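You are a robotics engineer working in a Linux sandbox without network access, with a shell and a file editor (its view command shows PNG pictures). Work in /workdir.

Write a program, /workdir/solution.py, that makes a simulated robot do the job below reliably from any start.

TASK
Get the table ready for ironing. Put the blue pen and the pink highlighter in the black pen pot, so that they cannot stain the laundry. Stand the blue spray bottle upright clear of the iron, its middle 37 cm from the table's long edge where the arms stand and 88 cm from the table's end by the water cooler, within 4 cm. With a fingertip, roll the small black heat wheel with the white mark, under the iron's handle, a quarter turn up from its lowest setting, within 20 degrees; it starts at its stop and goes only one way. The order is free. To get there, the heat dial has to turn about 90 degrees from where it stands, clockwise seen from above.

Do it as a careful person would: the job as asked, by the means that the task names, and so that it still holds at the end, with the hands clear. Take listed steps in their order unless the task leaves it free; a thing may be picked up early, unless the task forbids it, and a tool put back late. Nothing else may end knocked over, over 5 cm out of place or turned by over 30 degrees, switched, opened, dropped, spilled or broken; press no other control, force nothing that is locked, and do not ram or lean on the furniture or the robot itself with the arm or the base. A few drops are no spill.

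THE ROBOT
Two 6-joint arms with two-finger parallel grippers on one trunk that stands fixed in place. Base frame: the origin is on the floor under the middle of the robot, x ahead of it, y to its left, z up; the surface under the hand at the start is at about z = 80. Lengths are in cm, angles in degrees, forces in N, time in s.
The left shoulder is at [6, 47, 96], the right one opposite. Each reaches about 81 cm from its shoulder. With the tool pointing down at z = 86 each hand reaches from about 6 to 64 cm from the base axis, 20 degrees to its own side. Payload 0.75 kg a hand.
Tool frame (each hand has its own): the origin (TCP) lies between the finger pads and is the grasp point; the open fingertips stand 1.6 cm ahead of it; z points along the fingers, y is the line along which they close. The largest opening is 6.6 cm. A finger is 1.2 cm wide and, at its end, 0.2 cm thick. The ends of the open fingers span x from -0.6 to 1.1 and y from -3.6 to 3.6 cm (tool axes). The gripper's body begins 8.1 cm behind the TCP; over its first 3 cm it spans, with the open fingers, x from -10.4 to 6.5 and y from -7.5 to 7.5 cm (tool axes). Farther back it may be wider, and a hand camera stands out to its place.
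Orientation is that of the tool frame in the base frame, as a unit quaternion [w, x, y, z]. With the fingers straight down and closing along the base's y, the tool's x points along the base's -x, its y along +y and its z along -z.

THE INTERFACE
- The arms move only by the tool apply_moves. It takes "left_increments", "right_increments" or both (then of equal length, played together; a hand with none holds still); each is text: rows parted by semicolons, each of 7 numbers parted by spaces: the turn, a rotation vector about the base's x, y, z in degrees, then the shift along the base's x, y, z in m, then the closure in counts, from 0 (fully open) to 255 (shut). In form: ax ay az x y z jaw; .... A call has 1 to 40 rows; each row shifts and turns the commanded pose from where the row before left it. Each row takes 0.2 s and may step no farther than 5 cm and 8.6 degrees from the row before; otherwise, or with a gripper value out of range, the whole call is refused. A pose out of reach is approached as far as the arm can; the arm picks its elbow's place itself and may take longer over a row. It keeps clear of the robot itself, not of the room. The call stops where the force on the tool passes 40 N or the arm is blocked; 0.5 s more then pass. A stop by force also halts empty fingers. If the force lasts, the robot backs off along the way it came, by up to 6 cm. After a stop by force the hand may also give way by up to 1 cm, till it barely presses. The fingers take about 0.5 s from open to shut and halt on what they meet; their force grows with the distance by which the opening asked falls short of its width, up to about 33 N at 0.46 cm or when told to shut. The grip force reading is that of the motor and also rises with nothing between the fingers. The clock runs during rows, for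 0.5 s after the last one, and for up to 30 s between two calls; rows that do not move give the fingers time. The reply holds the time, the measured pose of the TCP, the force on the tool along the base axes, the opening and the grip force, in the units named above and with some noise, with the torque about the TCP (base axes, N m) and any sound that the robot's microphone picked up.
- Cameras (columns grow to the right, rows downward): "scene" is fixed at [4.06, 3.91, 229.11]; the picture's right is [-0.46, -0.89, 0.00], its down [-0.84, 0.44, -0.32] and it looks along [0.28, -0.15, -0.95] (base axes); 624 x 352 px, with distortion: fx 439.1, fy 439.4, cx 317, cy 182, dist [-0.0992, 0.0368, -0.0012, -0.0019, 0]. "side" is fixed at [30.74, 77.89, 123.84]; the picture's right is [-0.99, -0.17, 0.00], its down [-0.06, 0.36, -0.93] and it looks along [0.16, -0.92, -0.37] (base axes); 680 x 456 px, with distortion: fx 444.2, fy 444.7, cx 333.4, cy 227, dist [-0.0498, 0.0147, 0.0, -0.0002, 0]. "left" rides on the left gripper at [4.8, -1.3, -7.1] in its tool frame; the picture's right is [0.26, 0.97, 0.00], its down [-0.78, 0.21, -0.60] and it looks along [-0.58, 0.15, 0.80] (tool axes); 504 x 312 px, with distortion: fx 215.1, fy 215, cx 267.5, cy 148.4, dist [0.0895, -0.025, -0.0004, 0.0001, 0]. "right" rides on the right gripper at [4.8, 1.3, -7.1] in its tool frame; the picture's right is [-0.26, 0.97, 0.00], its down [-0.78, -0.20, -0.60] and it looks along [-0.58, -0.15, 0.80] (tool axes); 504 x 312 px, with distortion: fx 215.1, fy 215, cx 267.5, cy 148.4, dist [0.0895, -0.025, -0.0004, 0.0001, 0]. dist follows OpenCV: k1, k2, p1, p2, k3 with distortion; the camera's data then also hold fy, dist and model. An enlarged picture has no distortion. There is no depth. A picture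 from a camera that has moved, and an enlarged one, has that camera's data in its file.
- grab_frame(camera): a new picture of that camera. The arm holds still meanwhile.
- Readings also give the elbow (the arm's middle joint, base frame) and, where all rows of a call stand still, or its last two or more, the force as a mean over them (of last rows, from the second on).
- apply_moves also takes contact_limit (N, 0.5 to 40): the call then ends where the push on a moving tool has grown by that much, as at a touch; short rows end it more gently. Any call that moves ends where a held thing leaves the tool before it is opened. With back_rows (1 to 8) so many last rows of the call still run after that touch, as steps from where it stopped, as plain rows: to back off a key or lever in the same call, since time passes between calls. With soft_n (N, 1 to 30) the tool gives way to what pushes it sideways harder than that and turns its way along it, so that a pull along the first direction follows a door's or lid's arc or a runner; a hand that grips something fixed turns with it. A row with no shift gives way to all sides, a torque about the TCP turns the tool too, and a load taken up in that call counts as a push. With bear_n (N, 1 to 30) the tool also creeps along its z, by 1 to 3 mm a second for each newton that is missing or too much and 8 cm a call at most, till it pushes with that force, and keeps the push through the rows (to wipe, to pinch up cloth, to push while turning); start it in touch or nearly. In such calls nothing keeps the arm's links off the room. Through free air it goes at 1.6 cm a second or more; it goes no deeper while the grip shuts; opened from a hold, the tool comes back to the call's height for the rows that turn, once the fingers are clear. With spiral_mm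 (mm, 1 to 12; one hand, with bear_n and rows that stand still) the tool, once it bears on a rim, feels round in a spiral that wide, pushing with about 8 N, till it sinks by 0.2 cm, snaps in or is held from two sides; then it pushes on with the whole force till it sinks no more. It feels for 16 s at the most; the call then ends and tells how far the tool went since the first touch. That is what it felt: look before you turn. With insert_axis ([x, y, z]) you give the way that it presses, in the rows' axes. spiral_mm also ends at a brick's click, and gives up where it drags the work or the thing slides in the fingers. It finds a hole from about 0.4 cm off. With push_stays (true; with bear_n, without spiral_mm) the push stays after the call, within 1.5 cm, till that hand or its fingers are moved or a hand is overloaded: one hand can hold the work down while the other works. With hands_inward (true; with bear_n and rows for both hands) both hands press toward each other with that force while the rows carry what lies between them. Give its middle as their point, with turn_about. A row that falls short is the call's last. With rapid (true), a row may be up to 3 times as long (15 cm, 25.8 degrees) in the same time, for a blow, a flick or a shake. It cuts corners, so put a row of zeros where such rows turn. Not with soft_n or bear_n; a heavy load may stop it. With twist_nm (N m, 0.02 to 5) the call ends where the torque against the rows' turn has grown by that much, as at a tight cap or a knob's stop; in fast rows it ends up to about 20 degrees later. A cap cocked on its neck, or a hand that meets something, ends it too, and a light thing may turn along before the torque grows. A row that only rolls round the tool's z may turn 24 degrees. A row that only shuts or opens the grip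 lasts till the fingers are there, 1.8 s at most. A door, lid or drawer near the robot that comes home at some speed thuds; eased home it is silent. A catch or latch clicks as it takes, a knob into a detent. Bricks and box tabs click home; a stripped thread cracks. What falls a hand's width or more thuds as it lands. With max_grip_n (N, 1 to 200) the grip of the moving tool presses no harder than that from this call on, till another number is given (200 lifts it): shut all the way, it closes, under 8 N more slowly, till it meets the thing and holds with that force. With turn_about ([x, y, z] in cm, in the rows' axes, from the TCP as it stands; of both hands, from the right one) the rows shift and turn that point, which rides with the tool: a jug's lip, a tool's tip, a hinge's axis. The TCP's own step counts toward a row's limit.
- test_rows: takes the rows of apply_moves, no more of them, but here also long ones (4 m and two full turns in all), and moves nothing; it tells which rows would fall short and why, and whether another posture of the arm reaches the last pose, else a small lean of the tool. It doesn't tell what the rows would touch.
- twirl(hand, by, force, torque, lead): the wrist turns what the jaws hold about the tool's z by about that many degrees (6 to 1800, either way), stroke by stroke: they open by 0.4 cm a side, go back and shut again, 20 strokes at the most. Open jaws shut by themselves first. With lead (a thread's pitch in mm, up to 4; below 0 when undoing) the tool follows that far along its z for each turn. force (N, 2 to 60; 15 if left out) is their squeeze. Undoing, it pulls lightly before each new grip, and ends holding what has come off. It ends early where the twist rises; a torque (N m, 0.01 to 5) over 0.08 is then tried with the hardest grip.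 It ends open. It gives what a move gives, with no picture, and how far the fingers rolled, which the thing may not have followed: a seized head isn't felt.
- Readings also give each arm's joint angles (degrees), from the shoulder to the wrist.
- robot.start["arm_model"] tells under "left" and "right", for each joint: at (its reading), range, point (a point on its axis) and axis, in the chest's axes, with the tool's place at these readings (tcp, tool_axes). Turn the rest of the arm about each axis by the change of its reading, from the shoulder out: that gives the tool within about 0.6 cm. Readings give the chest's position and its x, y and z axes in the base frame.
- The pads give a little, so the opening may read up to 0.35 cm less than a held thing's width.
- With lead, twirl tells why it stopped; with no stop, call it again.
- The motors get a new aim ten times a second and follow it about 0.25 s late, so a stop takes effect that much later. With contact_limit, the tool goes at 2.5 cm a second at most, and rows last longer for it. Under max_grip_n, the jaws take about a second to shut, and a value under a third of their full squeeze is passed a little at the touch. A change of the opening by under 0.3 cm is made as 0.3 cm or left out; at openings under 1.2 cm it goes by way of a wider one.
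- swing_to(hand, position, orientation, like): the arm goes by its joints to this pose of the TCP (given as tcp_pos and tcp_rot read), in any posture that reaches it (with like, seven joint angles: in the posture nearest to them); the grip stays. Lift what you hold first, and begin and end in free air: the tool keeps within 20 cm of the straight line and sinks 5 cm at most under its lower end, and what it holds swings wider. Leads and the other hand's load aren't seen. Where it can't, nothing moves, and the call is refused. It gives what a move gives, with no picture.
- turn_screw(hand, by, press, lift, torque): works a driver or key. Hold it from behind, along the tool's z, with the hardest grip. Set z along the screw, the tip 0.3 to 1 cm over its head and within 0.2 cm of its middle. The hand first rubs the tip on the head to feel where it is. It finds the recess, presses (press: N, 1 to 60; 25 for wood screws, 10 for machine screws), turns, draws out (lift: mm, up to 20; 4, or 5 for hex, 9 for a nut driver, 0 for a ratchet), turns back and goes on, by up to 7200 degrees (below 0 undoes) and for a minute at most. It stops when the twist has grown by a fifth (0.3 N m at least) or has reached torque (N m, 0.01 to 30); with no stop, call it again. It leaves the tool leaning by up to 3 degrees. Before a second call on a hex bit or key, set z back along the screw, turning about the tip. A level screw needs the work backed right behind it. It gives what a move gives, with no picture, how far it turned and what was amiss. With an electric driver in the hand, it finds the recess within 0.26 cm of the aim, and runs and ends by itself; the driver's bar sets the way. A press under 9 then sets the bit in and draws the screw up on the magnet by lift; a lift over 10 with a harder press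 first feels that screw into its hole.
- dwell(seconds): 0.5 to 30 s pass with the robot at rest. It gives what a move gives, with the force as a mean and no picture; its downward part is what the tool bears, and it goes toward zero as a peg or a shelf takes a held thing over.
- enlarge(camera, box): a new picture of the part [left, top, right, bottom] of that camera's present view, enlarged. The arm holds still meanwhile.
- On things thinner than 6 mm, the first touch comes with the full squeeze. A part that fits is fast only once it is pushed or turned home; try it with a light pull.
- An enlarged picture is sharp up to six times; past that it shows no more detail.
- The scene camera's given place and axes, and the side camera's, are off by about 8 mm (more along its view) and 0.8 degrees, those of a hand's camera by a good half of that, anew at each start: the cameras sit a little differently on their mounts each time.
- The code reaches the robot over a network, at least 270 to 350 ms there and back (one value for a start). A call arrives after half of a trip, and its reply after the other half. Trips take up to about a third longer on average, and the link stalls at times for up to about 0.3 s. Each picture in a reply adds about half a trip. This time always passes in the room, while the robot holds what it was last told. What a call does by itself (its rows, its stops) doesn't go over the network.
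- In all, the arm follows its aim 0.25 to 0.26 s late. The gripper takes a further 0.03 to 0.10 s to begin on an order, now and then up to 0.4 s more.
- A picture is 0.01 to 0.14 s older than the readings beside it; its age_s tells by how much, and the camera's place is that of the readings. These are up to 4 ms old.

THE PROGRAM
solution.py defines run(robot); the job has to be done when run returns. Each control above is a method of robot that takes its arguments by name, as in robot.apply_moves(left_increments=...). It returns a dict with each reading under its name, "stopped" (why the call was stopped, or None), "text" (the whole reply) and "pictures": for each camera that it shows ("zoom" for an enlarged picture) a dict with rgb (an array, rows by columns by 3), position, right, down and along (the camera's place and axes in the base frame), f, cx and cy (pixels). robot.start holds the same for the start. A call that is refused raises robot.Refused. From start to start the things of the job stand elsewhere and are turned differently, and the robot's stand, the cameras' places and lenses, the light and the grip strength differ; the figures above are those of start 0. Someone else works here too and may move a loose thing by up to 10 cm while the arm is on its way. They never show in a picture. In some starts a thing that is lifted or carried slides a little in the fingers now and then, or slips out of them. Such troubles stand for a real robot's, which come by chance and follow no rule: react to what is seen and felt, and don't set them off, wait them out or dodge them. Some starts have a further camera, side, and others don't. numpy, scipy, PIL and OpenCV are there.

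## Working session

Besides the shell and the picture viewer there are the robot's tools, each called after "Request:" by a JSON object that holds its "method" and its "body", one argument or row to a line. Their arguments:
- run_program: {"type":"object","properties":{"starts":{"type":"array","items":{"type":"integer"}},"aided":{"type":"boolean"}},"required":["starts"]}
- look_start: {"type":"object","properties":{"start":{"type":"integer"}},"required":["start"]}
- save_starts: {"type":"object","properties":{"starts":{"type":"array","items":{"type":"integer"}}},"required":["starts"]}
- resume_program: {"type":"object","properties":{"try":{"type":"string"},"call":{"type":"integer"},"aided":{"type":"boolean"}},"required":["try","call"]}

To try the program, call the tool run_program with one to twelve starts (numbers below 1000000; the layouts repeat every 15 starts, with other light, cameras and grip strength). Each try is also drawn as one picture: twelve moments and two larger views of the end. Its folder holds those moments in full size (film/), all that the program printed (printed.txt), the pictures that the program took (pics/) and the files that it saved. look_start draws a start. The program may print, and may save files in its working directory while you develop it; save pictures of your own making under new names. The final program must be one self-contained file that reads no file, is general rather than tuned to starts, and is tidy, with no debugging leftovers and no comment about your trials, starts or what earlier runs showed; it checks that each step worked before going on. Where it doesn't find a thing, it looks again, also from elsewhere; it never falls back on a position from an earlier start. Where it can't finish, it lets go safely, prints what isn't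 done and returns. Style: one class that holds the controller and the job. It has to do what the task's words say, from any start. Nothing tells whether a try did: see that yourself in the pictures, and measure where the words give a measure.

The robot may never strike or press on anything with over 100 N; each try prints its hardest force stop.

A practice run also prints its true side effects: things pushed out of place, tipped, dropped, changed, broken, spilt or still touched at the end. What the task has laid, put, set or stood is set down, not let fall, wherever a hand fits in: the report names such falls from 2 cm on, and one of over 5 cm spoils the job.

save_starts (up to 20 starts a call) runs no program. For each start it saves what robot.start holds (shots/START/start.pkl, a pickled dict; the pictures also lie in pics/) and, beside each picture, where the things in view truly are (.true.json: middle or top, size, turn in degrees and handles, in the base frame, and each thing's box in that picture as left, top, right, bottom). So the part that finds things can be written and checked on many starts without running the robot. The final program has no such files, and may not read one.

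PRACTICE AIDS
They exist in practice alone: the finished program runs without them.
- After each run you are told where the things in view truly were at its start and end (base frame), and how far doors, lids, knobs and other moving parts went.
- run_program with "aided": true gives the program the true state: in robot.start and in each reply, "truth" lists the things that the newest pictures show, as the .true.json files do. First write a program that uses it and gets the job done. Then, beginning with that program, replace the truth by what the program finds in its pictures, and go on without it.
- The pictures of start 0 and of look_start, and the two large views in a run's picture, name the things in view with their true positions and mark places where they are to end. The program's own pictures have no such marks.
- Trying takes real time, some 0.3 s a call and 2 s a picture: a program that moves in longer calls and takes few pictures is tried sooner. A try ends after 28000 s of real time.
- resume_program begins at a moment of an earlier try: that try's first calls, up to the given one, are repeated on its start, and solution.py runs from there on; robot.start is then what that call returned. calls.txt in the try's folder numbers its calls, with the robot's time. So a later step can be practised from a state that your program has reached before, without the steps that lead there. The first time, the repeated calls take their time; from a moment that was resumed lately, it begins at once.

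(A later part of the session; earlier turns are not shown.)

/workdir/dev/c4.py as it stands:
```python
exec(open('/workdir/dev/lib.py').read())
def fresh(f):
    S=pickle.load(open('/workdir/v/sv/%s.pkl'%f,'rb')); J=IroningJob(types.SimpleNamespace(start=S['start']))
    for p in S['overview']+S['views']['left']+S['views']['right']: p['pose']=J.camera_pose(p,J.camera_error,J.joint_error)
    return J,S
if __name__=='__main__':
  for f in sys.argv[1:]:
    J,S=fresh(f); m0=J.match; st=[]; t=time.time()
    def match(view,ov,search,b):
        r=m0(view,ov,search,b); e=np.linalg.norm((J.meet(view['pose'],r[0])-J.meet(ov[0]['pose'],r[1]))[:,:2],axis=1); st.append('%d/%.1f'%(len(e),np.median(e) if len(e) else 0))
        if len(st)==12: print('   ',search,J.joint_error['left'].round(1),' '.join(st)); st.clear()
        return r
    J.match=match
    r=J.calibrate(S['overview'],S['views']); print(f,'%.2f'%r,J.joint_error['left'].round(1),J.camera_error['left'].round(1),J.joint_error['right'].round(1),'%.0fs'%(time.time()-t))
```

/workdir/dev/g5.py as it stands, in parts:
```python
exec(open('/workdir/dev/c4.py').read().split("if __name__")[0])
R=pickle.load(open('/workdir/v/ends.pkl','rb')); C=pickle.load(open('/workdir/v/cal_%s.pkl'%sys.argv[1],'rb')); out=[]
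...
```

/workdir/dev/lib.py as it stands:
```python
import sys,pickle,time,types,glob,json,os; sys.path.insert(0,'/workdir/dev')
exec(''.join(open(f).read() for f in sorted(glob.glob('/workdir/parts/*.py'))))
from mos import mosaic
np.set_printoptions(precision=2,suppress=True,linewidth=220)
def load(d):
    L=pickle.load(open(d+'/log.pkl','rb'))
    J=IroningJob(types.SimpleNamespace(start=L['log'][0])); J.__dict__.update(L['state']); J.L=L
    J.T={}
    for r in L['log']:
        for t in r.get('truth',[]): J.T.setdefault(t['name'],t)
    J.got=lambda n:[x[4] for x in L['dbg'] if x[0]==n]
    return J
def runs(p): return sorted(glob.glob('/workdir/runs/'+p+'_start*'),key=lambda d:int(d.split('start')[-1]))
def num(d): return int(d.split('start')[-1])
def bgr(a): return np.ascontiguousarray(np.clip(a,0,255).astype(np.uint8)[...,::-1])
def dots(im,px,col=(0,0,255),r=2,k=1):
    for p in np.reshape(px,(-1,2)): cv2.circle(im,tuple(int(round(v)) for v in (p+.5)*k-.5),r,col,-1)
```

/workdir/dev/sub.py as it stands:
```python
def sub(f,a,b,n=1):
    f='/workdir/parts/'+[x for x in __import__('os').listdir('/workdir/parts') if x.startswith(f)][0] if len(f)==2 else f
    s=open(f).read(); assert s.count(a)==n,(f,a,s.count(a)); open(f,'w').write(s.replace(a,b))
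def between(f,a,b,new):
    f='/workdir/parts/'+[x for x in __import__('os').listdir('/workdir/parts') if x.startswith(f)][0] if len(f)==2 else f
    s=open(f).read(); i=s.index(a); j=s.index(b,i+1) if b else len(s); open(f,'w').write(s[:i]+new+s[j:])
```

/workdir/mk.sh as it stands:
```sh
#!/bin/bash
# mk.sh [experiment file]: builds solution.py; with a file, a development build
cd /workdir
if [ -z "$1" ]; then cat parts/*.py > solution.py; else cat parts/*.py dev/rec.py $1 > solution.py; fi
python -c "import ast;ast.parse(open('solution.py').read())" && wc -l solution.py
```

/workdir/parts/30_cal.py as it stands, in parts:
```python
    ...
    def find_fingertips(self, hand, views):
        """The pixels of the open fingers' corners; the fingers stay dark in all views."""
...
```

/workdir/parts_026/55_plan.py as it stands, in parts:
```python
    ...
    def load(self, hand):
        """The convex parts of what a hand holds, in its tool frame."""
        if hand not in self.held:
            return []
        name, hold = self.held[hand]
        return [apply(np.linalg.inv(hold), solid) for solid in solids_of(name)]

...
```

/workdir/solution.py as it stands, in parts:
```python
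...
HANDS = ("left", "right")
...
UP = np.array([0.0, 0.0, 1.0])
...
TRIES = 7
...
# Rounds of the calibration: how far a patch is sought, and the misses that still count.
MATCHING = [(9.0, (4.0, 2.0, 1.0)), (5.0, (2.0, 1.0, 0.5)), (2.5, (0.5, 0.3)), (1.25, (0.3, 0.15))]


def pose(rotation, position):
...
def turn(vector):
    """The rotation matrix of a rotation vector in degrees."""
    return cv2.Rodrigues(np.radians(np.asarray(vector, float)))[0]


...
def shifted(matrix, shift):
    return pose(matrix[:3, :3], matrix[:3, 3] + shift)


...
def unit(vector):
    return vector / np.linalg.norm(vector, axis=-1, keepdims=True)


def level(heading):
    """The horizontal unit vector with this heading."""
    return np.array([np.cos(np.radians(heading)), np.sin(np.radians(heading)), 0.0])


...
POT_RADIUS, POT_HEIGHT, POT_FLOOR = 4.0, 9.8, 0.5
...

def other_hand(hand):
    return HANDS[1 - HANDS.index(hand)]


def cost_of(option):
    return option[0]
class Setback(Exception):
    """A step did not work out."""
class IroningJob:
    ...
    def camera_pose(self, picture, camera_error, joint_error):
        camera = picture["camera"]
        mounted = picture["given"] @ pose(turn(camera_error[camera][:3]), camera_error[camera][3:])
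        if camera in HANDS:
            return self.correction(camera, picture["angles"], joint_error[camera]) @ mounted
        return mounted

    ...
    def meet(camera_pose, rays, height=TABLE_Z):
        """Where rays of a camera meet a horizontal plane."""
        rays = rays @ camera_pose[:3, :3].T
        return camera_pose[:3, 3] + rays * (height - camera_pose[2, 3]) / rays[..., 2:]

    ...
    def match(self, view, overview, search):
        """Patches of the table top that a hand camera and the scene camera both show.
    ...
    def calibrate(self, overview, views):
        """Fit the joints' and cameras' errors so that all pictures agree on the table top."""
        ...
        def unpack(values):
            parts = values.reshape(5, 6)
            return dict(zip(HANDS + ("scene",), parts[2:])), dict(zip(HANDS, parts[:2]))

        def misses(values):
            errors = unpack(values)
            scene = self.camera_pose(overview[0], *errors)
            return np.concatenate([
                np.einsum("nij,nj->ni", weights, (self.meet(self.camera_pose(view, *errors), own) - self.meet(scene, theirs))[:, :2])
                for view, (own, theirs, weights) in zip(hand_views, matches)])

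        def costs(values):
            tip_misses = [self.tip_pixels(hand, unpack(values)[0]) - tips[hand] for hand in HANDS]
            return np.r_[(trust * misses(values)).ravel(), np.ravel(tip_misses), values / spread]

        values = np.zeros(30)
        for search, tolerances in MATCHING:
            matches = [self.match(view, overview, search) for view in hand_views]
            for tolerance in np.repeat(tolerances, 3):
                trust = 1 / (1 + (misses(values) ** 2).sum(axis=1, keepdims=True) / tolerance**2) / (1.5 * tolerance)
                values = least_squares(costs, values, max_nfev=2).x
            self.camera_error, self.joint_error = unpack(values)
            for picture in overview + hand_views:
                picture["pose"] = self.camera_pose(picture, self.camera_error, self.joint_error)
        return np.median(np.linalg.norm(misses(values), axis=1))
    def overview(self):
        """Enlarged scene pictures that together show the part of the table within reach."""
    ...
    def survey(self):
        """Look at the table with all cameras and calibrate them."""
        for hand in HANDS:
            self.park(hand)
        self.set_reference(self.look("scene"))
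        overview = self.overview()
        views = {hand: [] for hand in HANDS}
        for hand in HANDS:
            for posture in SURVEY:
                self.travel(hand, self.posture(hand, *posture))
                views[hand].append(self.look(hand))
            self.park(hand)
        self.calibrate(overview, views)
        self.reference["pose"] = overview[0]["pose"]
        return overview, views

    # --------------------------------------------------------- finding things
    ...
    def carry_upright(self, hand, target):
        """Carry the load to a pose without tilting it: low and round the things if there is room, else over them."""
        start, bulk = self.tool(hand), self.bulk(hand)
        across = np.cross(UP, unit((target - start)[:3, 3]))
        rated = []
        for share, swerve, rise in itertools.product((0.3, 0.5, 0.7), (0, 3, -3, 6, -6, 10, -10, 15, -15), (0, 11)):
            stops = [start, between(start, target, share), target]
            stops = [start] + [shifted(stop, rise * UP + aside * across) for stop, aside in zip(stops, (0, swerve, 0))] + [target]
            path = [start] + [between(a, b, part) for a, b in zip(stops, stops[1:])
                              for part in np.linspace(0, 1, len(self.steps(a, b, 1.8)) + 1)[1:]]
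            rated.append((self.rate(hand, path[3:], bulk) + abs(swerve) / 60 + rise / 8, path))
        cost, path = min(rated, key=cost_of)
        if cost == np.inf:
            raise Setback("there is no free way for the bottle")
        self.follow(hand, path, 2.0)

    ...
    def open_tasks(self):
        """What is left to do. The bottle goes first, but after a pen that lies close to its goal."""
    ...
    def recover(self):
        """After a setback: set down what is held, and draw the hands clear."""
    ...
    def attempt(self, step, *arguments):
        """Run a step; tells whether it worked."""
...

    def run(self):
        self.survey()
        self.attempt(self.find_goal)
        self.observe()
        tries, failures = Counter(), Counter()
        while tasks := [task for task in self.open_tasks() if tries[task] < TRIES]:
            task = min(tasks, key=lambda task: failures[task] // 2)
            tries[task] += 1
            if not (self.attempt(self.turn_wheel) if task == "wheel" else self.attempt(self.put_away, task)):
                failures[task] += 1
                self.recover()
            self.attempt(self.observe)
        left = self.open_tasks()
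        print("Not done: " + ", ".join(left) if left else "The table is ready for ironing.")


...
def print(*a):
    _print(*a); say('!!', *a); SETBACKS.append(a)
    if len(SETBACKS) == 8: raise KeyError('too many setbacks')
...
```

```bash
cd /workdir && grep -h "^= calibrate" runs/027_*/dbg.txt | sed 's/.*-> //' | tr '\n' ';'; echo; python - <<'E'
exec(open('/workdir/dev/sub.py').read())
sub('00','''(2.5, (0.5, 0.3)), (1.25, (0.3, 0.15))]
''','''(2.5, (0.5, 0.3)), (1.25, (0.3, 0.15))]
AGREEMENT = 0.45  # the largest median miss of a good calibration
''')
between('30','''        values = np.zeros(30)
''',None,'''        def adopt(values):
            self.camera_error, self.joint_error = unpack(values)
            for picture in [self.reference] + overview + hand_views:
                picture["pose"] = self.camera_pose(picture, self.camera_error, self.joint_error)

        values = np.zeros(30)
        for search, tolerances in MATCHING:
            matches = [self.match(view, overview, search) for view in hand_views]
            for tolerance in np.repeat(tolerances, 3):
                trust = 1 / (1 + (misses(values) ** 2).sum(axis=1, keepdims=True) / tolerance**2) / (1.5 * tolerance)
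                values = least_squares(costs, values, max_nfev=2).x
            adopt(values)
        if not np.median(np.linalg.norm(misses(values), axis=1)) < AGREEMENT:
            adopt(np.zeros(30))
            raise Setback("the cameras do not agree")
''')
sub('35','''        self.calibrate(overview, views)
        self.reference["pose"] = overview[0]["pose"]
        return overview, views
''','''        self.calibrate(overview, views)
''')
sub('60','''        across = np.cross(UP, unit((target - start)[:3, 3]))
''','''        lifted = shifted(start, max((target - start)[2, 3], 0) * UP)
        across = np.cross(UP, unit((target - start)[:3, 3]))
''')
sub('60','stops = [start, between(start, target, share), target]','stops = [lifted, between(lifted, target, share), target]')
between('70','''    def run(self):''',None,'''    def work(self):
        """Do the open tasks one by one, and look at the table after each; one that keeps failing waits for the others."""
        self.attempt(self.find_goal)
        self.attempt(self.observe)
        tries, failures = Counter(), Counter()
        while tasks := [task for task in self.open_tasks() if tries[task] < TRIES]:
            task = min(tasks, key=lambda task: failures[task] // 2)
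            tries[task] += 1
            if not (self.attempt(self.turn_wheel) if task == "wheel" else self.attempt(self.put_away, task)):
                failures[task] += 1
                self.recover()
            self.attempt(self.observe)

    def run(self):
        if any(self.attempt(self.survey) for _ in range(3)):
            self.work()
        left = self.open_tasks()
        print("Not done: " + ", ".join(left) if left else "The table is ready for ironing.")
''')
E
./mk.sh && python -m pyflakes solution.py; awk 'length>125{print FILENAME": "FNR": "length}' solution.py; tail -32 solution.py
python - <<'E'
import re,ast
s=open('/workdir/solution.py').read()
names=set(re.findall(r'^([A-Z_]+(?:, [A-Z_]+)*) =',s,re.M)); names={n for x in names for n in x.split(', ')}|set(re.findall(r'def (\w+)',s))
print('unused:',[n for n in names if len(re.findall(r'\b%s\b'%n,s))<2])
for k in re.findall(r'^        "([a-z ]+)": ',s,re.M): print(k,s.count('"%s"'%k),end='; ')
E
```

```text
0.18 13.3s;0.15 13.3s;0.16 12.2s;0.17 13.1s;0.15 12.4s;0.16 13.3s;0.17 13.0s;0.18 13.7s;0.17 13.3s;0.17 13.4s;0.17 13.5s;0.16 13.4s;
1320 solution.py
solution.py: 177: 126
solution.py: 624: 133
solution.py: 762: 130
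solution.py: 982: 128
solution.py: 1101: 130

    def attempt(self, step, *arguments):
        """Run a step; tells whether it worked."""
        try:
            step(*arguments)
        except (Setback, self.robot.Refused) as setback:
            print(f"Setback: {setback}")
            return False
        return True

    def work(self):
        """Do the open tasks one by one, and look at the table after each; one that keeps failing waits for the others."""
        self.attempt(self.find_goal)
        self.attempt(self.observe)
        tries, failures = Counter(), Counter()
        while tasks := [task for task in self.open_tasks() if tries[task] < TRIES]:
            task = min(tasks, key=lambda task: failures[task] // 2)
            tries[task] += 1
            if not (self.attempt(self.turn_wheel) if task == "wheel" else self.attempt(self.put_away, task)):
                failures[task] += 1
                self.recover()
            self.attempt(self.observe)

    def run(self):
        if any(self.attempt(self.survey) for _ in range(3)):
            self.work()
        left = self.open_tasks()
        print("Not done: " + ", ".join(left) if left else "The table is ready for ironing.")


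def run(robot):
    IroningJob(robot).run()
unused: ['other_hand', '__init__']
pink 2; ink 2; aqua 2; black 4; mesh or pen 2; slate 2; white 2; yellow 2; wood 2; 
python3.13: No module named pyflakes
```

```bash
cd /workdir && for r in 022 023 024 025 026; do grep -h "^= calibrate" runs/${r}_*/dbg.txt | sed 's/.*-> //; s/ .*//' | tr '\n' ' '; echo; done; awk 'length>120{print FNR": "$0}' solution.py
```

```text
0.11 0.12 0.11 0.10 0.09 0.14 0.12 0.14 0.11 0.11 0.13 0.12 
0.12 0.13 0.10 0.12 0.13 0.10 0.12 0.12 0.13 0.12 0.11 0.12 
0.12 0.12 0.12 0.13 0.14 0.15 0.12 0.12 0.11 0.12 0.11 0.10 
0.10 0.11 0.11 0.11 0.13 0.13 0.11 0.13 0.17 0.14 0.12 0.10 
0.17 0.12 0.11 0.14 0.12 0.12 0.13 0.12 0.11 0.12 0.13 0.15 
119:     return np.array([radius * level(heading) + height * UP for radius, height in rings for heading in range(0, 360, 15)])
177: POT_RIM = [box((3.7, 4.0), (-0.5, 0.5), (POT_HEIGHT - 0.3, POT_HEIGHT)) @ turn(heading * UP) for heading in range(0, 360, 15)]
441:             "lens": np.array([[given["f"], 0, given["cx"]], [0, given.get("fy", given["f"]), given["cy"]], [0, 0, 1.0]]),
551:         fine, coarse = (cv2.GaussianBlur(grey, (0, 0), s) / (cv2.GaussianBlur(weight, (0, 0), s) + 1e-6) for s in (1.2, 4))
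624:                 np.einsum("nij,nj->ni", weights, (self.meet(self.camera_pose(view, *errors), own) - self.meet(scene, theirs))[:, :2])
693:             pictures = [dict(picture, rgb=cv2.morphologyEx(picture["rgb"], cv2.MORPH_OPEN, None)) for picture in pictures]
762:         ends = [points[row, column, 1] for row, column in enumerate(first) if column > 10 and seen[row, column - 10:column].all()]
803:         lengths = np.linalg.norm(np.cross(points[:, -1] - points[:, 0], unit(pictures[-1]["pose"][:3, 3] - pot)), axis=1)
974:         """The tool poses over which a thing is lowered; a pen enters the pot in the middle, or just beside the other."""
982:         return [shifted(place @ hold, shift) for shift in (inward + (POT_HEIGHT + 3) * UP, inward + (POT_HEIGHT - 2.5) * UP, 0)]
1036:         rated = [(cost, place) for place in itertools.islice(free, 40) for cost, _ in self.best_take(taker, name, place)[:1]]
1101:             stops = [start] + [shifted(stop, rise * UP + aside * across) for stop, aside in zip(stops, (0, swerve, 0))] + [target]
1300:         """Do the open tasks one by one, and look at the table after each; one that keeps failing waits for the others."""
```

```bash
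cd /workdir && export OMP_NUM_THREADS=1 OPENBLAS_NUM_THREADS=1 && python - <<'E'
import glob
def sub(a,b):
    fs=[f for f in glob.glob('/workdir/parts/*.py') if a in open(f).read()]; assert len(fs)==1,(a,fs)
    s=open(fs[0]).read(); assert s.count(a)==1; open(fs[0],'w').write(s.replace(a,b))
sub('AGREEMENT = 0.45','AGREEMENT = 0.35')
sub('''def other_hand(hand):
    return HANDS[1 - HANDS.index(hand)]


''','')
sub('''    return np.array([radius * level(heading) + height * UP for radius, height in rings for heading in range(0, 360, 15)])''',
'''    return np.array([radius * level(heading) + height * UP
                     for radius, height in rings for heading in range(0, 360, 15)])''')
sub('''POT_HEIGHT)) @ turn(heading * UP) for heading in range(0, 360, 15)]''','''POT_HEIGHT)) @ turn(heading * UP)
           for heading in range(0, 360, 15)]''')
sub('''"lens": np.array([[given["f"], 0, given["cx"]], [0, given.get("fy", given["f"]), given["cy"]], [0, 0, 1.0]]),''',
'''"lens": np.array([[given["f"], 0, given["cx"]], [0, given.get("fy", given["f"]), given["cy"]],
                              [0, 0, 1.0]]),''')
sub('''        fine, coarse = (cv2.GaussianBlur(grey, (0, 0), s) / (cv2.GaussianBlur(weight, (0, 0), s) + 1e-6) for s in (1.2, 4))''',
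'''        fine, coarse = (cv2.GaussianBlur(grey, (0, 0), blur) / (cv2.GaussianBlur(weight, (0, 0), blur) + 1e-6)
                        for blur in (1.2, 4))''')
sub('''            scene = self.camera_pose(overview[0], *errors)
            return np.concatenate([
                np.einsum("nij,nj->ni", weights, (self.meet(self.camera_pose(view, *errors), own) - self.meet(scene, theirs))[:, :2])
                for view, (own, theirs, weights) in zip(hand_views, matches)])
''','''            scene, weighted = self.camera_pose(overview[0], *errors), []
            for view, (own, theirs, weights) in zip(hand_views, matches):
                apart = self.meet(self.camera_pose(view, *errors), own) - self.meet(scene, theirs)
                weighted.append(np.einsum("nij,nj->ni", weights, apart[:, :2]))
            return np.concatenate(weighted)
''')
sub('''cv2.MORPH_OPEN, None)) for picture in pictures]''','''cv2.MORPH_OPEN, None))
                        for picture in pictures]''')
sub('''for row, column in enumerate(first) if column > 10''','''for row, column in enumerate(first)
                if column > 10''')
sub('''        lengths = np.linalg.norm(np.cross(points[:, -1] - points[:, 0], unit(pictures[-1]["pose"][:3, 3] - pot)), axis=1)''',
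'''        sight = unit(pictures[-1]["pose"][:3, 3] - pot)
        lengths = np.linalg.norm(np.cross(points[:, -1] - points[:, 0], sight), axis=1)''')
sub('''"""The tool poses over which a thing is lowered; a pen enters the pot in the middle, or just beside the other."""''',
'''"""The tool poses over which a thing is lowered; a pen enters the pot in the middle or beside the other."""''')
sub('''        return [shifted(place @ hold, shift) for shift in (inward + (POT_HEIGHT + 3) * UP, inward + (POT_HEIGHT - 2.5) * UP, 0)]''',
'''        shifts = (inward + (POT_HEIGHT + 3) * UP, inward + (POT_HEIGHT - 2.5) * UP, 0)
        return [shifted(place @ hold, shift) for shift in shifts]''')
sub('''for place in itertools.islice(free, 40) for cost''','''for place in itertools.islice(free, 40)
                 for cost''')
sub('''            stops = [start] + [shifted(stop, rise * UP + aside * across) for stop, aside in zip(stops, (0, swerve, 0))] + [target]
''','''            stops = [shifted(stop, rise * UP + aside * across) for stop, aside in zip(stops, (0, swerve, 0))]
            stops = [start, *stops, target]
''')
sub('''"""Do the open tasks one by one, and look at the table after each; one that keeps failing waits for the others."""''',
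'''"""Do the open tasks, with a look at the table after each; one that keeps failing waits for the others."""''')
E
./mk.sh; awk 'length>120{print FNR": "$0}' solution.py
cat > dev/c9.py <<'E'
exec(open('/workdir/dev/c4.py').read().split("if __name__")[0])
for mode in ('good','one hand broken','both broken'):
    J,S=fresh('026_start52'); J.reference=dict(S['overview'][0])
    for h in HANDS[:['good','one hand broken','both broken'].index(mode)]:
        r=[v['rgb'] for v in S['views'][h]]
        for v,x in zip(S['views'][h],r[1:]+r[:1]): v['rgb']=x
    try: J.calibrate(S['overview'],S['views']); print(mode,'accepted',J.joint_error['left'])
    except Setback as e: print(mode,e)
E
python dev/c9.py
```

```text
1327 solution.py
good accepted [-2.3   0.36 -0.81  5.46 -0.64 -4.46]
one hand broken accepted [-0.37  0.05  0.27  1.14  1.36  0.91]
both broken the cameras do not agree
```

```bash
cd /workdir && export OMP_NUM_THREADS=1 OPENBLAS_NUM_THREADS=1 && cat > dev/c10.py <<'E'
exec(open('/workdir/dev/c4.py').read().split("if __name__")[0])
from multiprocessing import Pool
C=pickle.load(open('/workdir/v/cal_k15.pkl','rb'))
def one(k,broken=False):
    J,S=fresh(k); J.joint_error,J.camera_error=C[k][1]; out=[]
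    for q in S['overview']+S['views']['left']+S['views']['right']: q['pose']=J.camera_pose(q,J.camera_error,J.joint_error)
    for h in HANDS:
        J.find_fingertips(h,S['views'][h])
        for v in S['views'][h]:
            v=dict(v,clear=~J.finger_mask[h])
            if broken: v['pose']=shifted(v['pose'],[2.5,1.5,0])
            own,th,w=J.match(v,S['overview'],1.25)
            m=np.linalg.norm(np.einsum('nij,nj->ni',w,(J.meet(v['pose'],own)-J.meet(S['overview'][0]['pose'],th))[:,:2]),axis=1)
            out.append((np.median(m) if len(m) else 9,len(m),(m<0.25).sum()))
    return out
if __name__=='__main__':
    cv2.setNumThreads(1)
    with Pool(2) as P: R=np.array(P.map(one,sorted(C)))
    print('median miss per view: 50%',np.median(R[...,0],0),'\nmax',R[...,0].max(0),'\ncount min',R[...,1].min(0))
    print('views that agree',np.bincount((R[...,0]<0.35).sum(1)))
    for k in sorted(C)[:3]: print(np.array(one(k,True)).T)
E
python dev/c10.py
```

```text
median miss per view: 50% [0.13 0.15 0.19 0.18 0.15 0.25 0.12 0.11 0.2  0.16 0.12 0.22] 
max [0.19 0.26 0.28 0.28 0.22 0.4  0.22 0.24 0.29 0.29 0.23 0.31] 
count min [137. 122. 141.  64.  92. 103.  89.  34. 144.  85. 138. 107.]
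views that agree [ 0  0  0  0  0  0  0  0  0  0  0  3 57]
[[ 0.54  0.75  0.66  0.59  0.53  0.61  0.38  0.76  0.44  0.65  0.62  0.27]
 [13.   11.    4.   13.    8.    2.    9.    9.   17.   25.    8.    1.  ]
 [ 5.    2.    0.    0.    0.    0.    0.    2.    6.    4.    3.    0.  ]]
[[ 0.61  0.37  0.69  0.45  0.6   0.67  0.95  1.04  0.42  0.39  0.48  0.66]
 [11.   13.    3.    9.   17.    3.    7.    8.   15.   11.   16.    8.  ]
 [ 3.    3.    0.    1.    0.    0.    0.    1.    3.    2.    5.    1.  ]]
[[ 0.55  0.22  0.41  0.46  0.53  0.75  0.72  0.63  0.53  0.91  0.76  0.61]
 [12.    8.   11.   12.   13.   22.    3.    2.   12.    5.    6.    4.  ]
 [ 4.    5.    2.    2.    0.    2.    1.    0.    1.    1.    1.    0.  ]]
```

```bash
cd /workdir && export OMP_NUM_THREADS=1 OPENBLAS_NUM_THREADS=1 && python - <<'E'
exec(open('/workdir/dev/sub.py').read())
sub('00','AGREEMENT = 0.35  # the largest median miss of a good calibration','ENOUGH_PATCHES = 30  # a view that matches in fewer places is not calibrated')
sub('30','if not np.median(np.linalg.norm(misses(values), axis=1)) < AGREEMENT:','if np.mean([len(weights) >= ENOUGH_PATCHES for _, _, weights in matches]) < 0.7:')
E
./mk.sh && python dev/c9.py && sed -n '/def calibrate/,/def overview/p' solution.py
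```

```text
1327 solution.py
good accepted [-2.3   0.36 -0.81  5.46 -0.64 -4.46]
one hand broken the cameras do not agree
both broken the cameras do not agree
    def calibrate(self, overview, views):
        """Fit the joints' and cameras' errors so that all pictures agree on the table top."""
        tips = {hand: self.find_fingertips(hand, views[hand]) for hand in HANDS}
        hand_views = [dict(view, clear=~self.finger_mask[hand]) for hand in HANDS for view in views[hand]]
        spread = np.r_[np.tile([0.9, 0.7, 0.9, 2.5, 1.5, 2.5], 2), np.tile([0.4, 0.4, 0.4, 0.5, 0.5, 0.5], 2),
                       0.6, 0.6, 0.6, 0.6, 0.6, 1.0]

        def unpack(values):
            parts = values.reshape(5, 6)
            return dict(zip(HANDS + ("scene",), parts[2:])), dict(zip(HANDS, parts[:2]))

        def misses(values):
            errors = unpack(values)
            scene, weighted = self.camera_pose(overview[0], *errors), []
            for view, (own, theirs, weights) in zip(hand_views, matches):
                apart = self.meet(self.camera_pose(view, *errors), own) - self.meet(scene, theirs)
                weighted.append(np.einsum("nij,nj->ni", weights, apart[:, :2]))
            return np.concatenate(weighted)

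        def costs(values):
            tip_misses = [self.tip_pixels(hand, unpack(values)[0]) - tips[hand] for hand in HANDS]
            return np.r_[(trust * misses(values)).ravel(), np.ravel(tip_misses), values / spread]

        def adopt(values):
            self.camera_error, self.joint_error = unpack(values)
            for picture in [self.reference] + overview + hand_views:
                picture["pose"] = self.camera_pose(picture, self.camera_error, self.joint_error)

        values = np.zeros(30)
        for search, tolerances in MATCHING:
            matches = [self.match(view, overview, search) for view in hand_views]
            for tolerance in np.repeat(tolerances, 3):
                trust = 1 / (1 + (misses(values) ** 2).sum(axis=1, keepdims=True) / tolerance**2) / (1.5 * tolerance)
                values = least_squares(costs, values, max_nfev=2).x
            adopt(values)
        if np.mean([len(weights) >= ENOUGH_PATCHES for _, _, weights in matches]) < 0.7:
            adopt(np.zeros(30))
            raise Setback("the cameras do not agree")

    def overview(self):
```

Request:
{"method": "run_program", "body": {
  "starts": [1005,2011,3017,4008,5014,6005,7011,8002,9008,10014,11005,12011],
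  "aided": false
}}

```text
start 1005: the program ran to its end; ended at 515 s after 264 calls; force stops 0; side effects: none; picture: runs/028_start1005/film.png
truly, at the start (base frame, cm): heat dial middle [69.0, -21.0, 86.3], turned to 0.0 degrees (shut 0.0, open 210.0); pen middle [40.1, 27.9, 80.5], turned -149.0 degrees; pen pot middle [44.5, 16.5, 84.9], turned 171.0 degrees; highlighter middle [44.7, -4.3, 80.8], turned 91.0 degrees; blue spray bottle middle [51.0, -5.0, 86.9], turned -90.0 degrees; packing table top [84.0, 17.0, 80.0], turned -90.0 degrees; strip of tape middle [36.5, -79.8, 80.0], turned -90.0 degrees; strip of tape middle [42.5, -79.8, 80.0], turned -90.0 degrees; trigger middle [51.0, -1.5, 94.3], turned to -0.0 degrees (shut 0.0, open 20.0); spray head middle [51.0, -3.9, 89.5], turned -90.0 degrees; strip of tape middle [48.5, -79.8, 80.0], turned -90.0 degrees; creased handkerchief middle [65.8, -61.3, 80.1], its own corners [[51.8, -48.6, 80.1], [52.7, -73.4, 80.2], [78.2, -73.1, 80.1], [77.3, -48.2, 80.1]], 100% lying open
truly, at the end (base frame, cm): heat dial middle [69.0, -21.0, 86.3], turned to 82.4 degrees (shut 0.0, open 210.0); pen middle [45.3, 17.9, 86.4], turned 168.0 degrees; pen pot middle [44.5, 16.6, 84.9], turned 172.0 degrees; highlighter middle [45.9, 16.1, 86.3], turned 176.0 degrees; blue spray bottle middle [60.2, 25.6, 86.9], turned -50.0 degrees; packing table top [84.0, 17.0, 80.0], turned -90.0 degrees; strip of tape middle [36.5, -79.8, 80.0], turned -90.0 degrees; strip of tape middle [42.5, -79.8, 80.0], turned -90.0 degrees; strip of tape middle [48.5, -79.8, 80.0], turned -90.0 degrees
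truly, parts that move: heat dial turns from 0 (shut) to 210 (open) degrees: 0 at the start, 0 to 82.4 on the way, 82.4 at the end; trigger turns from 0 (shut) to 20 (open) degrees: -0 at the start, -0 to -0 on the way, -0 at the end
Setback: the highlighter slipped out of the fingers
The table is ready for ironing.

start 2011: the program ran to its end; ended at 474 s after 239 calls; force stops 0; side effects: none; picture: runs/028_start2011/film.png
truly, at the start (base frame, cm): heat dial middle [69.0, -31.0, 86.3], turned to 0.0 degrees (shut 0.0, open 210.0); pen middle [38.6, 15.6, 80.5], turned -73.0 degrees; pen pot middle [46.0, -3.5, 84.9], turned 37.0 degrees; highlighter middle [33.5, -22.8, 80.8], turned 52.0 degrees; blue spray bottle middle [51.0, -15.0, 86.9], turned -90.0 degrees; packing table top [84.0, 7.0, 80.0], turned -90.0 degrees; strip of tape middle [36.5, -89.8, 80.0], turned -90.0 degrees; trigger middle [51.0, -11.5, 94.3], turned to -0.0 degrees (shut 0.0, open 20.0); strip of tape middle [42.5, -89.8, 80.0], turned -90.0 degrees; spray head middle [51.0, -13.9, 89.5], turned -90.0 degrees; strip of tape middle [48.5, -89.8, 80.0], turned -90.0 degrees
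truly, at the end (base frame, cm): heat dial middle [69.0, -31.0, 86.3], turned to 85.3 degrees (shut 0.0, open 210.0); pen middle [46.5, -3.5, 86.2], turned 180.0 degrees; pen pot middle [46.0, -3.5, 84.9], turned 37.0 degrees; highlighter middle [46.9, -2.0, 86.4], turned -103.0 degrees; blue spray bottle middle [60.5, 17.0, 86.9], turned -25.0 degrees; packing table top [84.0, 7.0, 80.0], turned -90.0 degrees; strip of tape middle [36.5, -89.8, 80.0], turned -90.0 degrees
truly, parts that move: heat dial turns from 0 (shut) to 210 (open) degrees: 0 at the start, 0 to 85.3 on the way, 85.3 at the end; trigger turns from 0 (shut) to 20 (open) degrees: -0 at the start, -0 to -0 on the way, -0 at the end
The table is ready for ironing.

start 3017: the program ran to its end; ended at 447 s after 231 calls; force stops 0; side effects: none; picture: runs/028_start3017/film.png
truly, at the start (base frame, cm): heat dial middle [69.0, -21.0, 86.3], turned to 0.0 degrees (shut 0.0, open 210.0); pen middle [48.3, 34.1, 80.5], turned 100.0 degrees; pen pot middle [42.4, 8.4, 84.9], turned 173.0 degrees; highlighter middle [31.9, -21.3, 80.8], turned -103.0 degrees; blue spray bottle middle [51.0, -5.0, 86.9], turned -90.0 degrees; packing table top [84.0, 17.0, 80.0], turned -90.0 degrees; strip of tape middle [36.5, -79.8, 80.0], turned -90.0 degrees; strip of tape middle [42.5, -79.8, 80.0], turned -90.0 degrees; trigger middle [51.0, -1.5, 94.3], turned to -0.0 degrees (shut 0.0, open 20.0); spray head middle [51.0, -3.9, 89.5], turned -90.0 degrees; strip of tape middle [48.5, -79.8, 80.0], turned -90.0 degrees; creased handkerchief middle [65.8, -61.3, 80.1], its own corners [[51.8, -48.6, 80.1], [52.7, -73.4, 80.2], [78.2, -73.1, 80.1], [77.3, -48.2, 80.1]], 100%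 lying open
truly, at the end (base frame, cm): heat dial middle [69.0, -21.0, 86.3], turned to 83.1 degrees (shut 0.0, open 210.0); pen middle [42.3, 7.6, 86.4], turned -50.0 degrees; pen pot middle [42.4, 8.4, 84.9], turned 173.0 degrees; highlighter middle [43.4, 9.5, 86.3], turned -123.0 degrees; blue spray bottle middle [60.3, 26.9, 86.9], turned -48.0 degrees; packing table top [84.0, 17.0, 80.0], turned -90.0 degrees; strip of tape middle [36.5, -79.8, 80.0], turned -90.0 degrees; strip of tape middle [42.5, -79.8, 80.0], turned -90.0 degrees; strip of tape middle [48.5, -79.8, 80.0], turned -90.0 degrees
truly, parts that move: heat dial turns from 0 (shut) to 210 (open) degrees: 0 at the start, 0 to 83.1 on the way, 83.1 at the end; trigger turns from 0 (shut) to 20 (open) degrees: -0 at the start, -0 to -0 on the way, -0 at the end
The table is ready for ironing.

start 4008: the program ran to its end; ended at 480 s after 250 calls; force stops 0; side effects: none; picture: runs/028_start4008/film.png
truly, at the start (base frame, cm): heat dial middle [69.0, -21.0, 86.3], turned to 0.0 degrees (shut 0.0, open 210.0); pen middle [48.5, 29.4, 80.5], turned 98.0 degrees; pen pot middle [45.2, 15.0, 84.9], turned -173.0 degrees; highlighter middle [42.8, -30.4, 80.8], turned 5.0 degrees; blue spray bottle middle [51.0, -5.0, 86.9], turned -90.0 degrees; packing table top [84.0, 17.0, 80.0], turned -90.0 degrees; strip of tape middle [36.5, -79.8, 80.0], turned -90.0 degrees; strip of tape middle [42.5, -79.8, 80.0], turned -90.0 degrees; trigger middle [51.0, -1.5, 94.3], turned to -0.0 degrees (shut 0.0, open 20.0); spray head middle [51.0, -3.9, 89.5], turned -90.0 degrees; strip of tape middle [48.5, -79.8, 80.0], turned -90.0 degrees
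truly, at the end (base frame, cm): heat dial middle [69.0, -21.0, 86.3], turned to 83.2 degrees (shut 0.0, open 210.0); pen middle [46.2, 15.9, 86.4], turned -20.0 degrees; pen pot middle [45.2, 15.2, 84.9], turned -171.0 degrees; highlighter middle [46.2, 14.4, 86.3], turned -13.0 degrees; blue spray bottle middle [60.6, 26.0, 86.9], turned -51.0 degrees; packing table top [84.0, 17.0, 80.0], turned -90.0 degrees; strip of tape middle [36.5, -79.8, 80.0], turned -90.0 degrees; strip of tape middle [42.5, -79.8, 80.0], turned -90.0 degrees; strip of tape middle [48.5, -79.8, 80.0], turned -90.0 degrees
truly, parts that move: heat dial turns from 0 (shut) to 210 (open) degrees: 0 at the start, 0 to 83.2 on the way, 83.2 at the end; trigger turns from 0 (shut) to 20 (open) degrees: -0 at the start, -0 to -0 on the way, -0 at the end
The table is ready for ironing.

start 5014: the program ran to its end; ended at 456 s after 246 calls; force stops 0; side effects: none; picture: runs/028_start5014/film.png
truly, at the start (base frame, cm): heat dial middle [69.0, -21.0, 86.3], turned to 0.0 degrees (shut 0.0, open 210.0); pen middle [33.5, 23.2, 80.5], turned 123.0 degrees; pen pot middle [43.5, 7.8, 84.9], turned 118.0 degrees; highlighter middle [36.4, -15.0, 80.8], turned 23.0 degrees; blue spray bottle middle [51.0, -5.0, 86.9], turned -90.0 degrees; packing table top [84.0, 17.0, 80.0], turned -90.0 degrees; strip of tape middle [36.5, -79.8, 80.0], turned -90.0 degrees; trigger middle [51.0, -1.5, 94.3], turned to -0.0 degrees (shut 0.0, open 20.0); spray head middle [51.0, -3.9, 89.5], turned -90.0 degrees; strip of tape middle [42.5, -79.8, 80.0], turned -90.0 degrees; strip of tape middle [48.5, -79.8, 80.0], turned -90.0 degrees
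truly, at the end (base frame, cm): heat dial middle [69.0, -21.0, 86.3], turned to 85.9 degrees (shut 0.0, open 210.0); pen middle [42.0, 6.7, 86.7], turned -96.0 degrees; pen pot middle [43.5, 7.8, 84.9], turned 118.0 degrees; highlighter middle [44.3, 9.1, 86.4], turned -122.0 degrees; blue spray bottle middle [60.4, 27.2, 86.9], turned -51.0 degrees; packing table top [84.0, 17.0, 80.0], turned -90.0 degrees; strip of tape middle [36.5, -79.8, 80.0], turned -90.0 degrees; strip of tape middle [42.5, -79.8, 80.0], turned -90.0 degrees; strip of tape middle [48.5, -79.8, 80.0], turned -90.0 degrees
truly, parts that move: heat dial turns from 0 (shut) to 210 (open) degrees: 0 at the start, 0 to 85.9 on the way, 85.9 at the end; trigger turns from 0 (shut) to 20 (open) degrees: -0 at the start, -0 to -0 on the way, -0 at the end
The table is ready for ironing.

start 6005: the program ran to its end; ended at 516 s after 260 calls; force stops 0; side effects: none; picture: runs/028_start6005/film.png
truly, at the start (base frame, cm): heat dial middle [74.0, -26.0, 86.3], turned to 0.0 degrees (shut 0.0, open 210.0); pen middle [37.7, 16.8, 80.5], turned 22.0 degrees; pen pot middle [48.1, 4.1, 84.9], turned -78.0 degrees; highlighter middle [40.7, -25.3, 80.8], turned 51.0 degrees; blue spray bottle middle [56.0, -10.0, 86.9], turned -90.0 degrees; packing table top [89.0, 12.0, 80.0], turned -90.0 degrees; trigger middle [56.0, -6.5, 94.3], turned to -0.0 degrees (shut 0.0, open 20.0); spray head middle [56.0, -8.9, 89.5], turned -90.0 degrees; strip of tape middle [41.5, -84.8, 80.0], turned -90.0 degrees; strip of tape middle [47.5, -84.8, 80.0], turned -90.0 degrees
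truly, at the end (base frame, cm): heat dial middle [74.0, -26.0, 86.3], turned to 90.4 degrees (shut 0.0, open 210.0); pen middle [48.3, 3.7, 86.2], turned 129.0 degrees; pen pot middle [48.1, 4.1, 84.9], turned -78.0 degrees; highlighter middle [49.3, 5.2, 86.4], turned 55.0 degrees; blue spray bottle middle [65.1, 21.9, 86.9], turned -25.0 degrees; packing table top [89.0, 12.0, 80.0], turned -90.0 degrees; strip of tape middle [41.5, -84.8, 80.0], turned -90.0 degrees; strip of tape middle [47.5, -84.8, 80.0], turned -90.0 degrees
truly, parts that move: heat dial turns from 0 (shut) to 210 (open) degrees: 0 at the start, 0 to 90.4 on the way, 90.4 at the end; trigger turns from 0 (shut) to 20 (open) degrees: -0 at the start, -0 to -0 on the way, -0 at the end
Setback: the pen is no longer where it was seen
The table is ready for ironing.

start 7011: the program ran to its end; ended at 412 s after 218 calls; force stops 1, the hardest at 51 N; side effects: none; picture: runs/028_start7011/film.png
truly, at the start (base frame, cm): heat dial middle [74.0, -21.0, 86.3], turned to 0.0 degrees (shut 0.0, open 210.0); pen middle [42.1, 24.8, 80.5], turned -168.0 degrees; pen pot middle [42.8, 14.1, 84.9], turned 65.0 degrees; highlighter middle [41.6, -9.4, 80.8], turned 13.0 degrees; blue spray bottle middle [56.0, -5.0, 86.9], turned -90.0 degrees; packing table top [89.0, 17.0, 80.0], turned -90.0 degrees; strip of tape middle [41.5, -79.8, 80.0], turned -90.0 degrees; strip of tape middle [47.5, -79.8, 80.0], turned -90.0 degrees; trigger middle [56.0, -1.5, 94.3], turned to -0.0 degrees (shut 0.0, open 20.0); spray head middle [56.0, -3.9, 89.5], turned -90.0 degrees; strip of tape middle [53.5, -79.8, 80.0], turned -90.0 degrees
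truly, at the end (base frame, cm): heat dial middle [74.0, -21.0, 86.3], turned to 81.2 degrees (shut 0.0, open 210.0); pen middle [43.4, 13.6, 86.2], turned 141.0 degrees; pen pot middle [42.9, 14.0, 84.9], turned 64.0 degrees; highlighter middle [44.1, 15.2, 86.4], turned -125.0 degrees; blue spray bottle middle [66.9, 27.1, 86.9], turned -2.0 degrees; packing table top [89.0, 17.0, 80.0], turned -90.0 degrees; strip of tape middle [41.5, -79.8, 80.0], turned -90.0 degrees; strip of tape middle [47.5, -79.8, 80.0], turned -90.0 degrees
truly, parts that move: heat dial turns from 0 (shut) to 210 (open) degrees: 0 at the start, 0 to 81.2 on the way, 81.2 at the end; trigger turns from 0 (shut) to 20 (open) degrees: -0 at the start, -0 to -0 on the way, -0 at the end
The table is ready for ironing.

start 8002: the program ran to its end; ended at 496 s after 252 calls; force stops 0; side effects: none; picture: runs/028_start8002/film.png
truly, at the start (base frame, cm): heat dial middle [69.0, -31.0, 86.3], turned to 0.0 degrees (shut 0.0, open 210.0); pen middle [37.8, 14.4, 80.5], turned -5.0 degrees; pen pot middle [44.2, -3.4, 84.9], turned -83.0 degrees; highlighter middle [53.3, -31.8, 80.8], turned 97.0 degrees; blue spray bottle middle [51.0, -15.0, 86.9], turned -90.0 degrees; packing table top [84.0, 7.0, 80.0], turned -90.0 degrees; strip of tape middle [36.5, -89.8, 80.0], turned -90.0 degrees; trigger middle [51.0, -11.5, 94.3], turned to -0.0 degrees (shut 0.0, open 20.0); spray head middle [51.0, -13.9, 89.5], turned -90.0 degrees; strip of tape middle [42.5, -89.8, 80.0], turned -90.0 degrees; strip of tape middle [48.5, -89.8, 80.0], turned -90.0 degrees
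truly, at the end (base frame, cm): heat dial middle [69.0, -31.0, 86.3], turned to 88.1 degrees (shut 0.0, open 210.0); pen middle [44.1, -4.2, 86.3], turned 137.0 degrees; pen pot middle [44.2, -3.4, 84.9], turned -83.0 degrees; highlighter middle [45.5, -2.6, 86.4], turned 22.0 degrees; blue spray bottle middle [61.5, 18.0, 86.9], turned 1.0 degrees; packing table top [84.0, 7.0, 80.0], turned -90.0 degrees; strip of tape middle [36.5, -89.8, 80.0], turned -90.0 degrees; strip of tape middle [42.5, -89.8, 80.0], turned -90.0 degrees
truly, parts that move: heat dial turns from 0 (shut) to 210 (open) degrees: 0 at the start, 0 to 88.1 on the way, 88.1 at the end; trigger turns from 0 (shut) to 20 (open) degrees: -0 at the start, -0 to -0 on the way, -0 at the end
The table is ready for ironing.

start 9008: the program ran to its end; ended at 448 s after 225 calls; force stops 0; side effects: none; picture: runs/028_start9008/film.png
truly, at the start (base frame, cm): heat dial middle [69.0, -21.0, 86.3], turned to 0.0 degrees (shut 0.0, open 210.0); pen middle [49.9, 32.4, 80.5], turned -43.0 degrees; pen pot middle [40.9, 12.8, 84.9], turned -137.0 degrees; highlighter middle [42.5, -32.4, 80.8], turned -176.0 degrees; blue spray bottle middle [51.0, -5.0, 86.9], turned -90.0 degrees; packing table top [84.0, 17.0, 80.0], turned -90.0 degrees; trigger middle [51.0, -1.5, 94.3], turned to -0.0 degrees (shut 0.0, open 20.0); spray head middle [51.0, -3.9, 89.5], turned -90.0 degrees; strip of tape middle [36.5, -79.8, 80.0], turned -90.0 degrees; strip of tape middle [42.5, -79.8, 80.0], turned -90.0 degrees; strip of tape middle [48.5, -79.8, 80.0], turned -90.0 degrees
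truly, at the end (base frame, cm): heat dial middle [69.0, -21.0, 86.3], turned to 81.4 degrees (shut 0.0, open 210.0); pen middle [42.4, 10.7, 86.4], turned 79.0 degrees; pen pot middle [41.5, 11.4, 84.9], turned -140.0 degrees; highlighter middle [41.2, 12.8, 86.3], turned 85.0 degrees; blue spray bottle middle [60.4, 27.3, 86.9], turned -52.0 degrees; packing table top [84.0, 17.0, 80.0], turned -90.0 degrees; strip of tape middle [36.5, -79.8, 80.0], turned -90.0 degrees; strip of tape middle [42.5, -79.8, 80.0], turned -90.0 degrees; strip of tape middle [48.5, -79.8, 80.0], turned -90.0 degrees
truly, parts that move: heat dial turns from 0 (shut) to 210 (open) degrees: 0 at the start, 0 to 81.4 on the way, 81.4 at the end; trigger turns from 0 (shut) to 20 (open) degrees: -0 at the start, -0 to -0 on the way, -0 at the end
The table is ready for ironing.

start 10014: the program ran to its end; ended at 449 s after 242 calls; force stops 0; side effects: none; picture: runs/028_start10014/film.png
truly, at the start (base frame, cm): heat dial middle [74.0, -21.0, 86.3], turned to 0.0 degrees (shut 0.0, open 210.0); pen middle [47.2, 36.9, 80.5], turned 42.0 degrees; pen pot middle [46.6, 2.4, 84.9], turned 5.0 degrees; highlighter middle [41.7, -26.9, 80.8], turned -30.0 degrees; blue spray bottle middle [56.0, -5.0, 86.9], turned -90.0 degrees; packing table top [89.0, 17.0, 80.0], turned -90.0 degrees; strip of tape middle [41.5, -79.8, 80.0], turned -90.0 degrees; strip of tape middle [47.5, -79.8, 80.0], turned -90.0 degrees; trigger middle [56.0, -1.5, 94.3], turned to -0.0 degrees (shut 0.0, open 20.0); spray head middle [56.0, -3.9, 89.5], turned -90.0 degrees; strip of tape middle [53.5, -79.8, 80.0], turned -90.0 degrees
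truly, at the end (base frame, cm): heat dial middle [74.0, -21.0, 86.3], turned to 85.1 degrees (shut 0.0, open 210.0); pen middle [47.4, 2.3, 86.3], turned -39.0 degrees; pen pot middle [46.6, 2.4, 84.9], turned 5.0 degrees; highlighter middle [47.5, 0.7, 86.5], turned -74.0 degrees; blue spray bottle middle [65.3, 26.7, 86.9], turned -2.0 degrees; packing table top [89.0, 17.0, 80.0], turned -90.0 degrees; strip of tape middle [41.5, -79.8, 80.0], turned -90.0 degrees; strip of tape middle [47.5, -79.8, 80.0], turned -90.0 degrees
truly, parts that move: heat dial turns from 0 (shut) to 210 (open) degrees: 0 at the start, 0 to 85.1 on the way, 85.1 at the end; trigger turns from 0 (shut) to 20 (open) degrees: -0 at the start, -0 to -0 on the way, -0 at the end
The table is ready for ironing.

start 11005: the program ran to its end; ended at 416 s after 212 calls; force stops 0; side effects: none; picture: runs/028_start11005/film.png
truly, at the start (base frame, cm): heat dial middle [69.0, -16.0, 86.3], turned to 0.0 degrees (shut 0.0, open 210.0); pen middle [41.4, 21.9, 80.5], turned -171.0 degrees; pen pot middle [40.6, 5.6, 84.9], turned 172.0 degrees; highlighter middle [41.1, -22.3, 80.8], turned 35.0 degrees; blue spray bottle middle [51.0, 0.0, 86.9], turned -90.0 degrees; packing table top [84.0, 22.0, 80.0], turned -90.0 degrees; strip of tape middle [36.5, -74.8, 80.0], turned -90.0 degrees; trigger middle [51.0, 3.5, 94.3], turned to -0.0 degrees (shut 0.0, open 20.0); strip of tape middle [42.5, -74.8, 80.0], turned -90.0 degrees; spray head middle [51.0, 1.1, 89.5], turned -90.0 degrees; strip of tape middle [48.5, -74.8, 80.0], turned -90.0 degrees
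truly, at the end (base frame, cm): heat dial middle [69.1, -16.1, 86.3], turned to 86.3 degrees (shut 0.0, open 210.0); pen middle [40.4, 4.6, 86.4], turned -44.0 degrees; pen pot middle [40.6, 5.6, 84.9], turned 173.0 degrees; highlighter middle [40.8, 6.7, 86.2], turned 86.0 degrees; blue spray bottle middle [60.6, 31.7, 86.9], turned -13.0 degrees; packing table top [84.0, 22.0, 80.0], turned -90.0 degrees; strip of tape middle [36.5, -74.8, 80.0], turned -90.0 degrees; strip of tape middle [42.5, -74.8, 80.0], turned -90.0 degrees; strip of tape middle [48.5, -74.8, 80.0], turned -90.0 degrees
truly, parts that move: heat dial turns from 0 (shut) to 210 (open) degrees: 0 at the start, 0 to 86.3 on the way, 86.3 at the end; trigger turns from 0 (shut) to 20 (open) degrees: -0 at the start, -0 to -0 on the way, -0 at the end
The table is ready for ironing.

start 12011: the program ran to its end; ended at 532 s after 264 calls; force stops 0; side effects: none; picture: runs/028_start12011/film.png
truly, at the start (base frame, cm): heat dial middle [69.0, -26.0, 86.3], turned to 0.0 degrees (shut 0.0, open 210.0); pen middle [44.6, 19.0, 80.5], turned -6.0 degrees; pen pot middle [48.6, 9.2, 84.9], turned 148.0 degrees; highlighter middle [34.0, -20.4, 80.8], turned 111.0 degrees; blue spray bottle middle [51.0, -10.0, 86.9], turned -90.0 degrees; packing table top [84.0, 12.0, 80.0], turned -90.0 degrees; strip of tape middle [36.5, -84.8, 80.0], turned -90.0 degrees; strip of tape middle [42.5, -84.8, 80.0], turned -90.0 degrees; trigger middle [51.0, -6.5, 94.3], turned to -0.0 degrees (shut 0.0, open 20.0); spray head middle [51.0, -8.9, 89.5], turned -90.0 degrees; strip of tape middle [48.5, -84.8, 80.0], turned -90.0 degrees
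truly, at the end (base frame, cm): heat dial middle [69.0, -26.0, 86.3], turned to 81.9 degrees (shut 0.0, open 210.0); pen middle [49.2, 9.0, 86.3], turned 135.0 degrees; pen pot middle [48.6, 9.1, 84.9], turned 148.0 degrees; highlighter middle [50.4, 9.8, 86.5], turned 6.0 degrees; blue spray bottle middle [60.8, 21.8, 86.9], turned -48.0 degrees; packing table top [84.0, 12.0, 80.0], turned -90.0 degrees; strip of tape middle [36.5, -84.8, 80.0], turned -90.0 degrees; strip of tape middle [42.5, -84.8, 80.0], turned -90.0 degrees; strip of tape middle [48.5, -84.8, 80.0], turned -90.0 degrees
truly, parts that move: heat dial turns from 0 (shut) to 210 (open) degrees: 0 at the start, 0 to 82.3 on the way, 81.9 at the end; trigger turns from 0 (shut) to 20 (open) degrees: -0 at the start, -0 to -0 on the way, -0 at the end
Setback: the bottle slipped out of the fingers
Setback: something has been moved
The table is ready for ironing.
```

```bash
cd /workdir && ls runs/028_start7011 | head; head -5 runs/028_start7011/calls.txt | cut -c1-200; grep -n -i "stop" runs/028_start7011/calls.txt | cut -c1-300 | head; echo; grep -n -i "stop\|left the tool" runs/028_start12011/calls.txt | cut -c1-300 | head; sed -n 60,74p runs/028_start12011/calls.txt | cut -c1-170
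```

```text
calls.txt
film
film.png
pics
printed.txt
solution.py
1 5.2 s apply_moves
2 7.0 s apply_moves
3 7.3 s grab_frame
4 7.7 s grab_frame
5 8.2 s enlarge

60 137.0 s enlarge
61 140.8 s apply_moves
62 141.2 s grab_frame
63 141.8 s enlarge
64 145.6 s apply_moves
65 146.7 s apply_moves
66 149.4 s apply_moves
67 151.4 s apply_moves
68 153.5 s apply_moves
69 155.9 s apply_moves
70 158.5 s apply_moves
71 165.0 s apply_moves
72 165.4 s grab_frame
73 165.9 s enlarge
74 166.5 s enlarge
```

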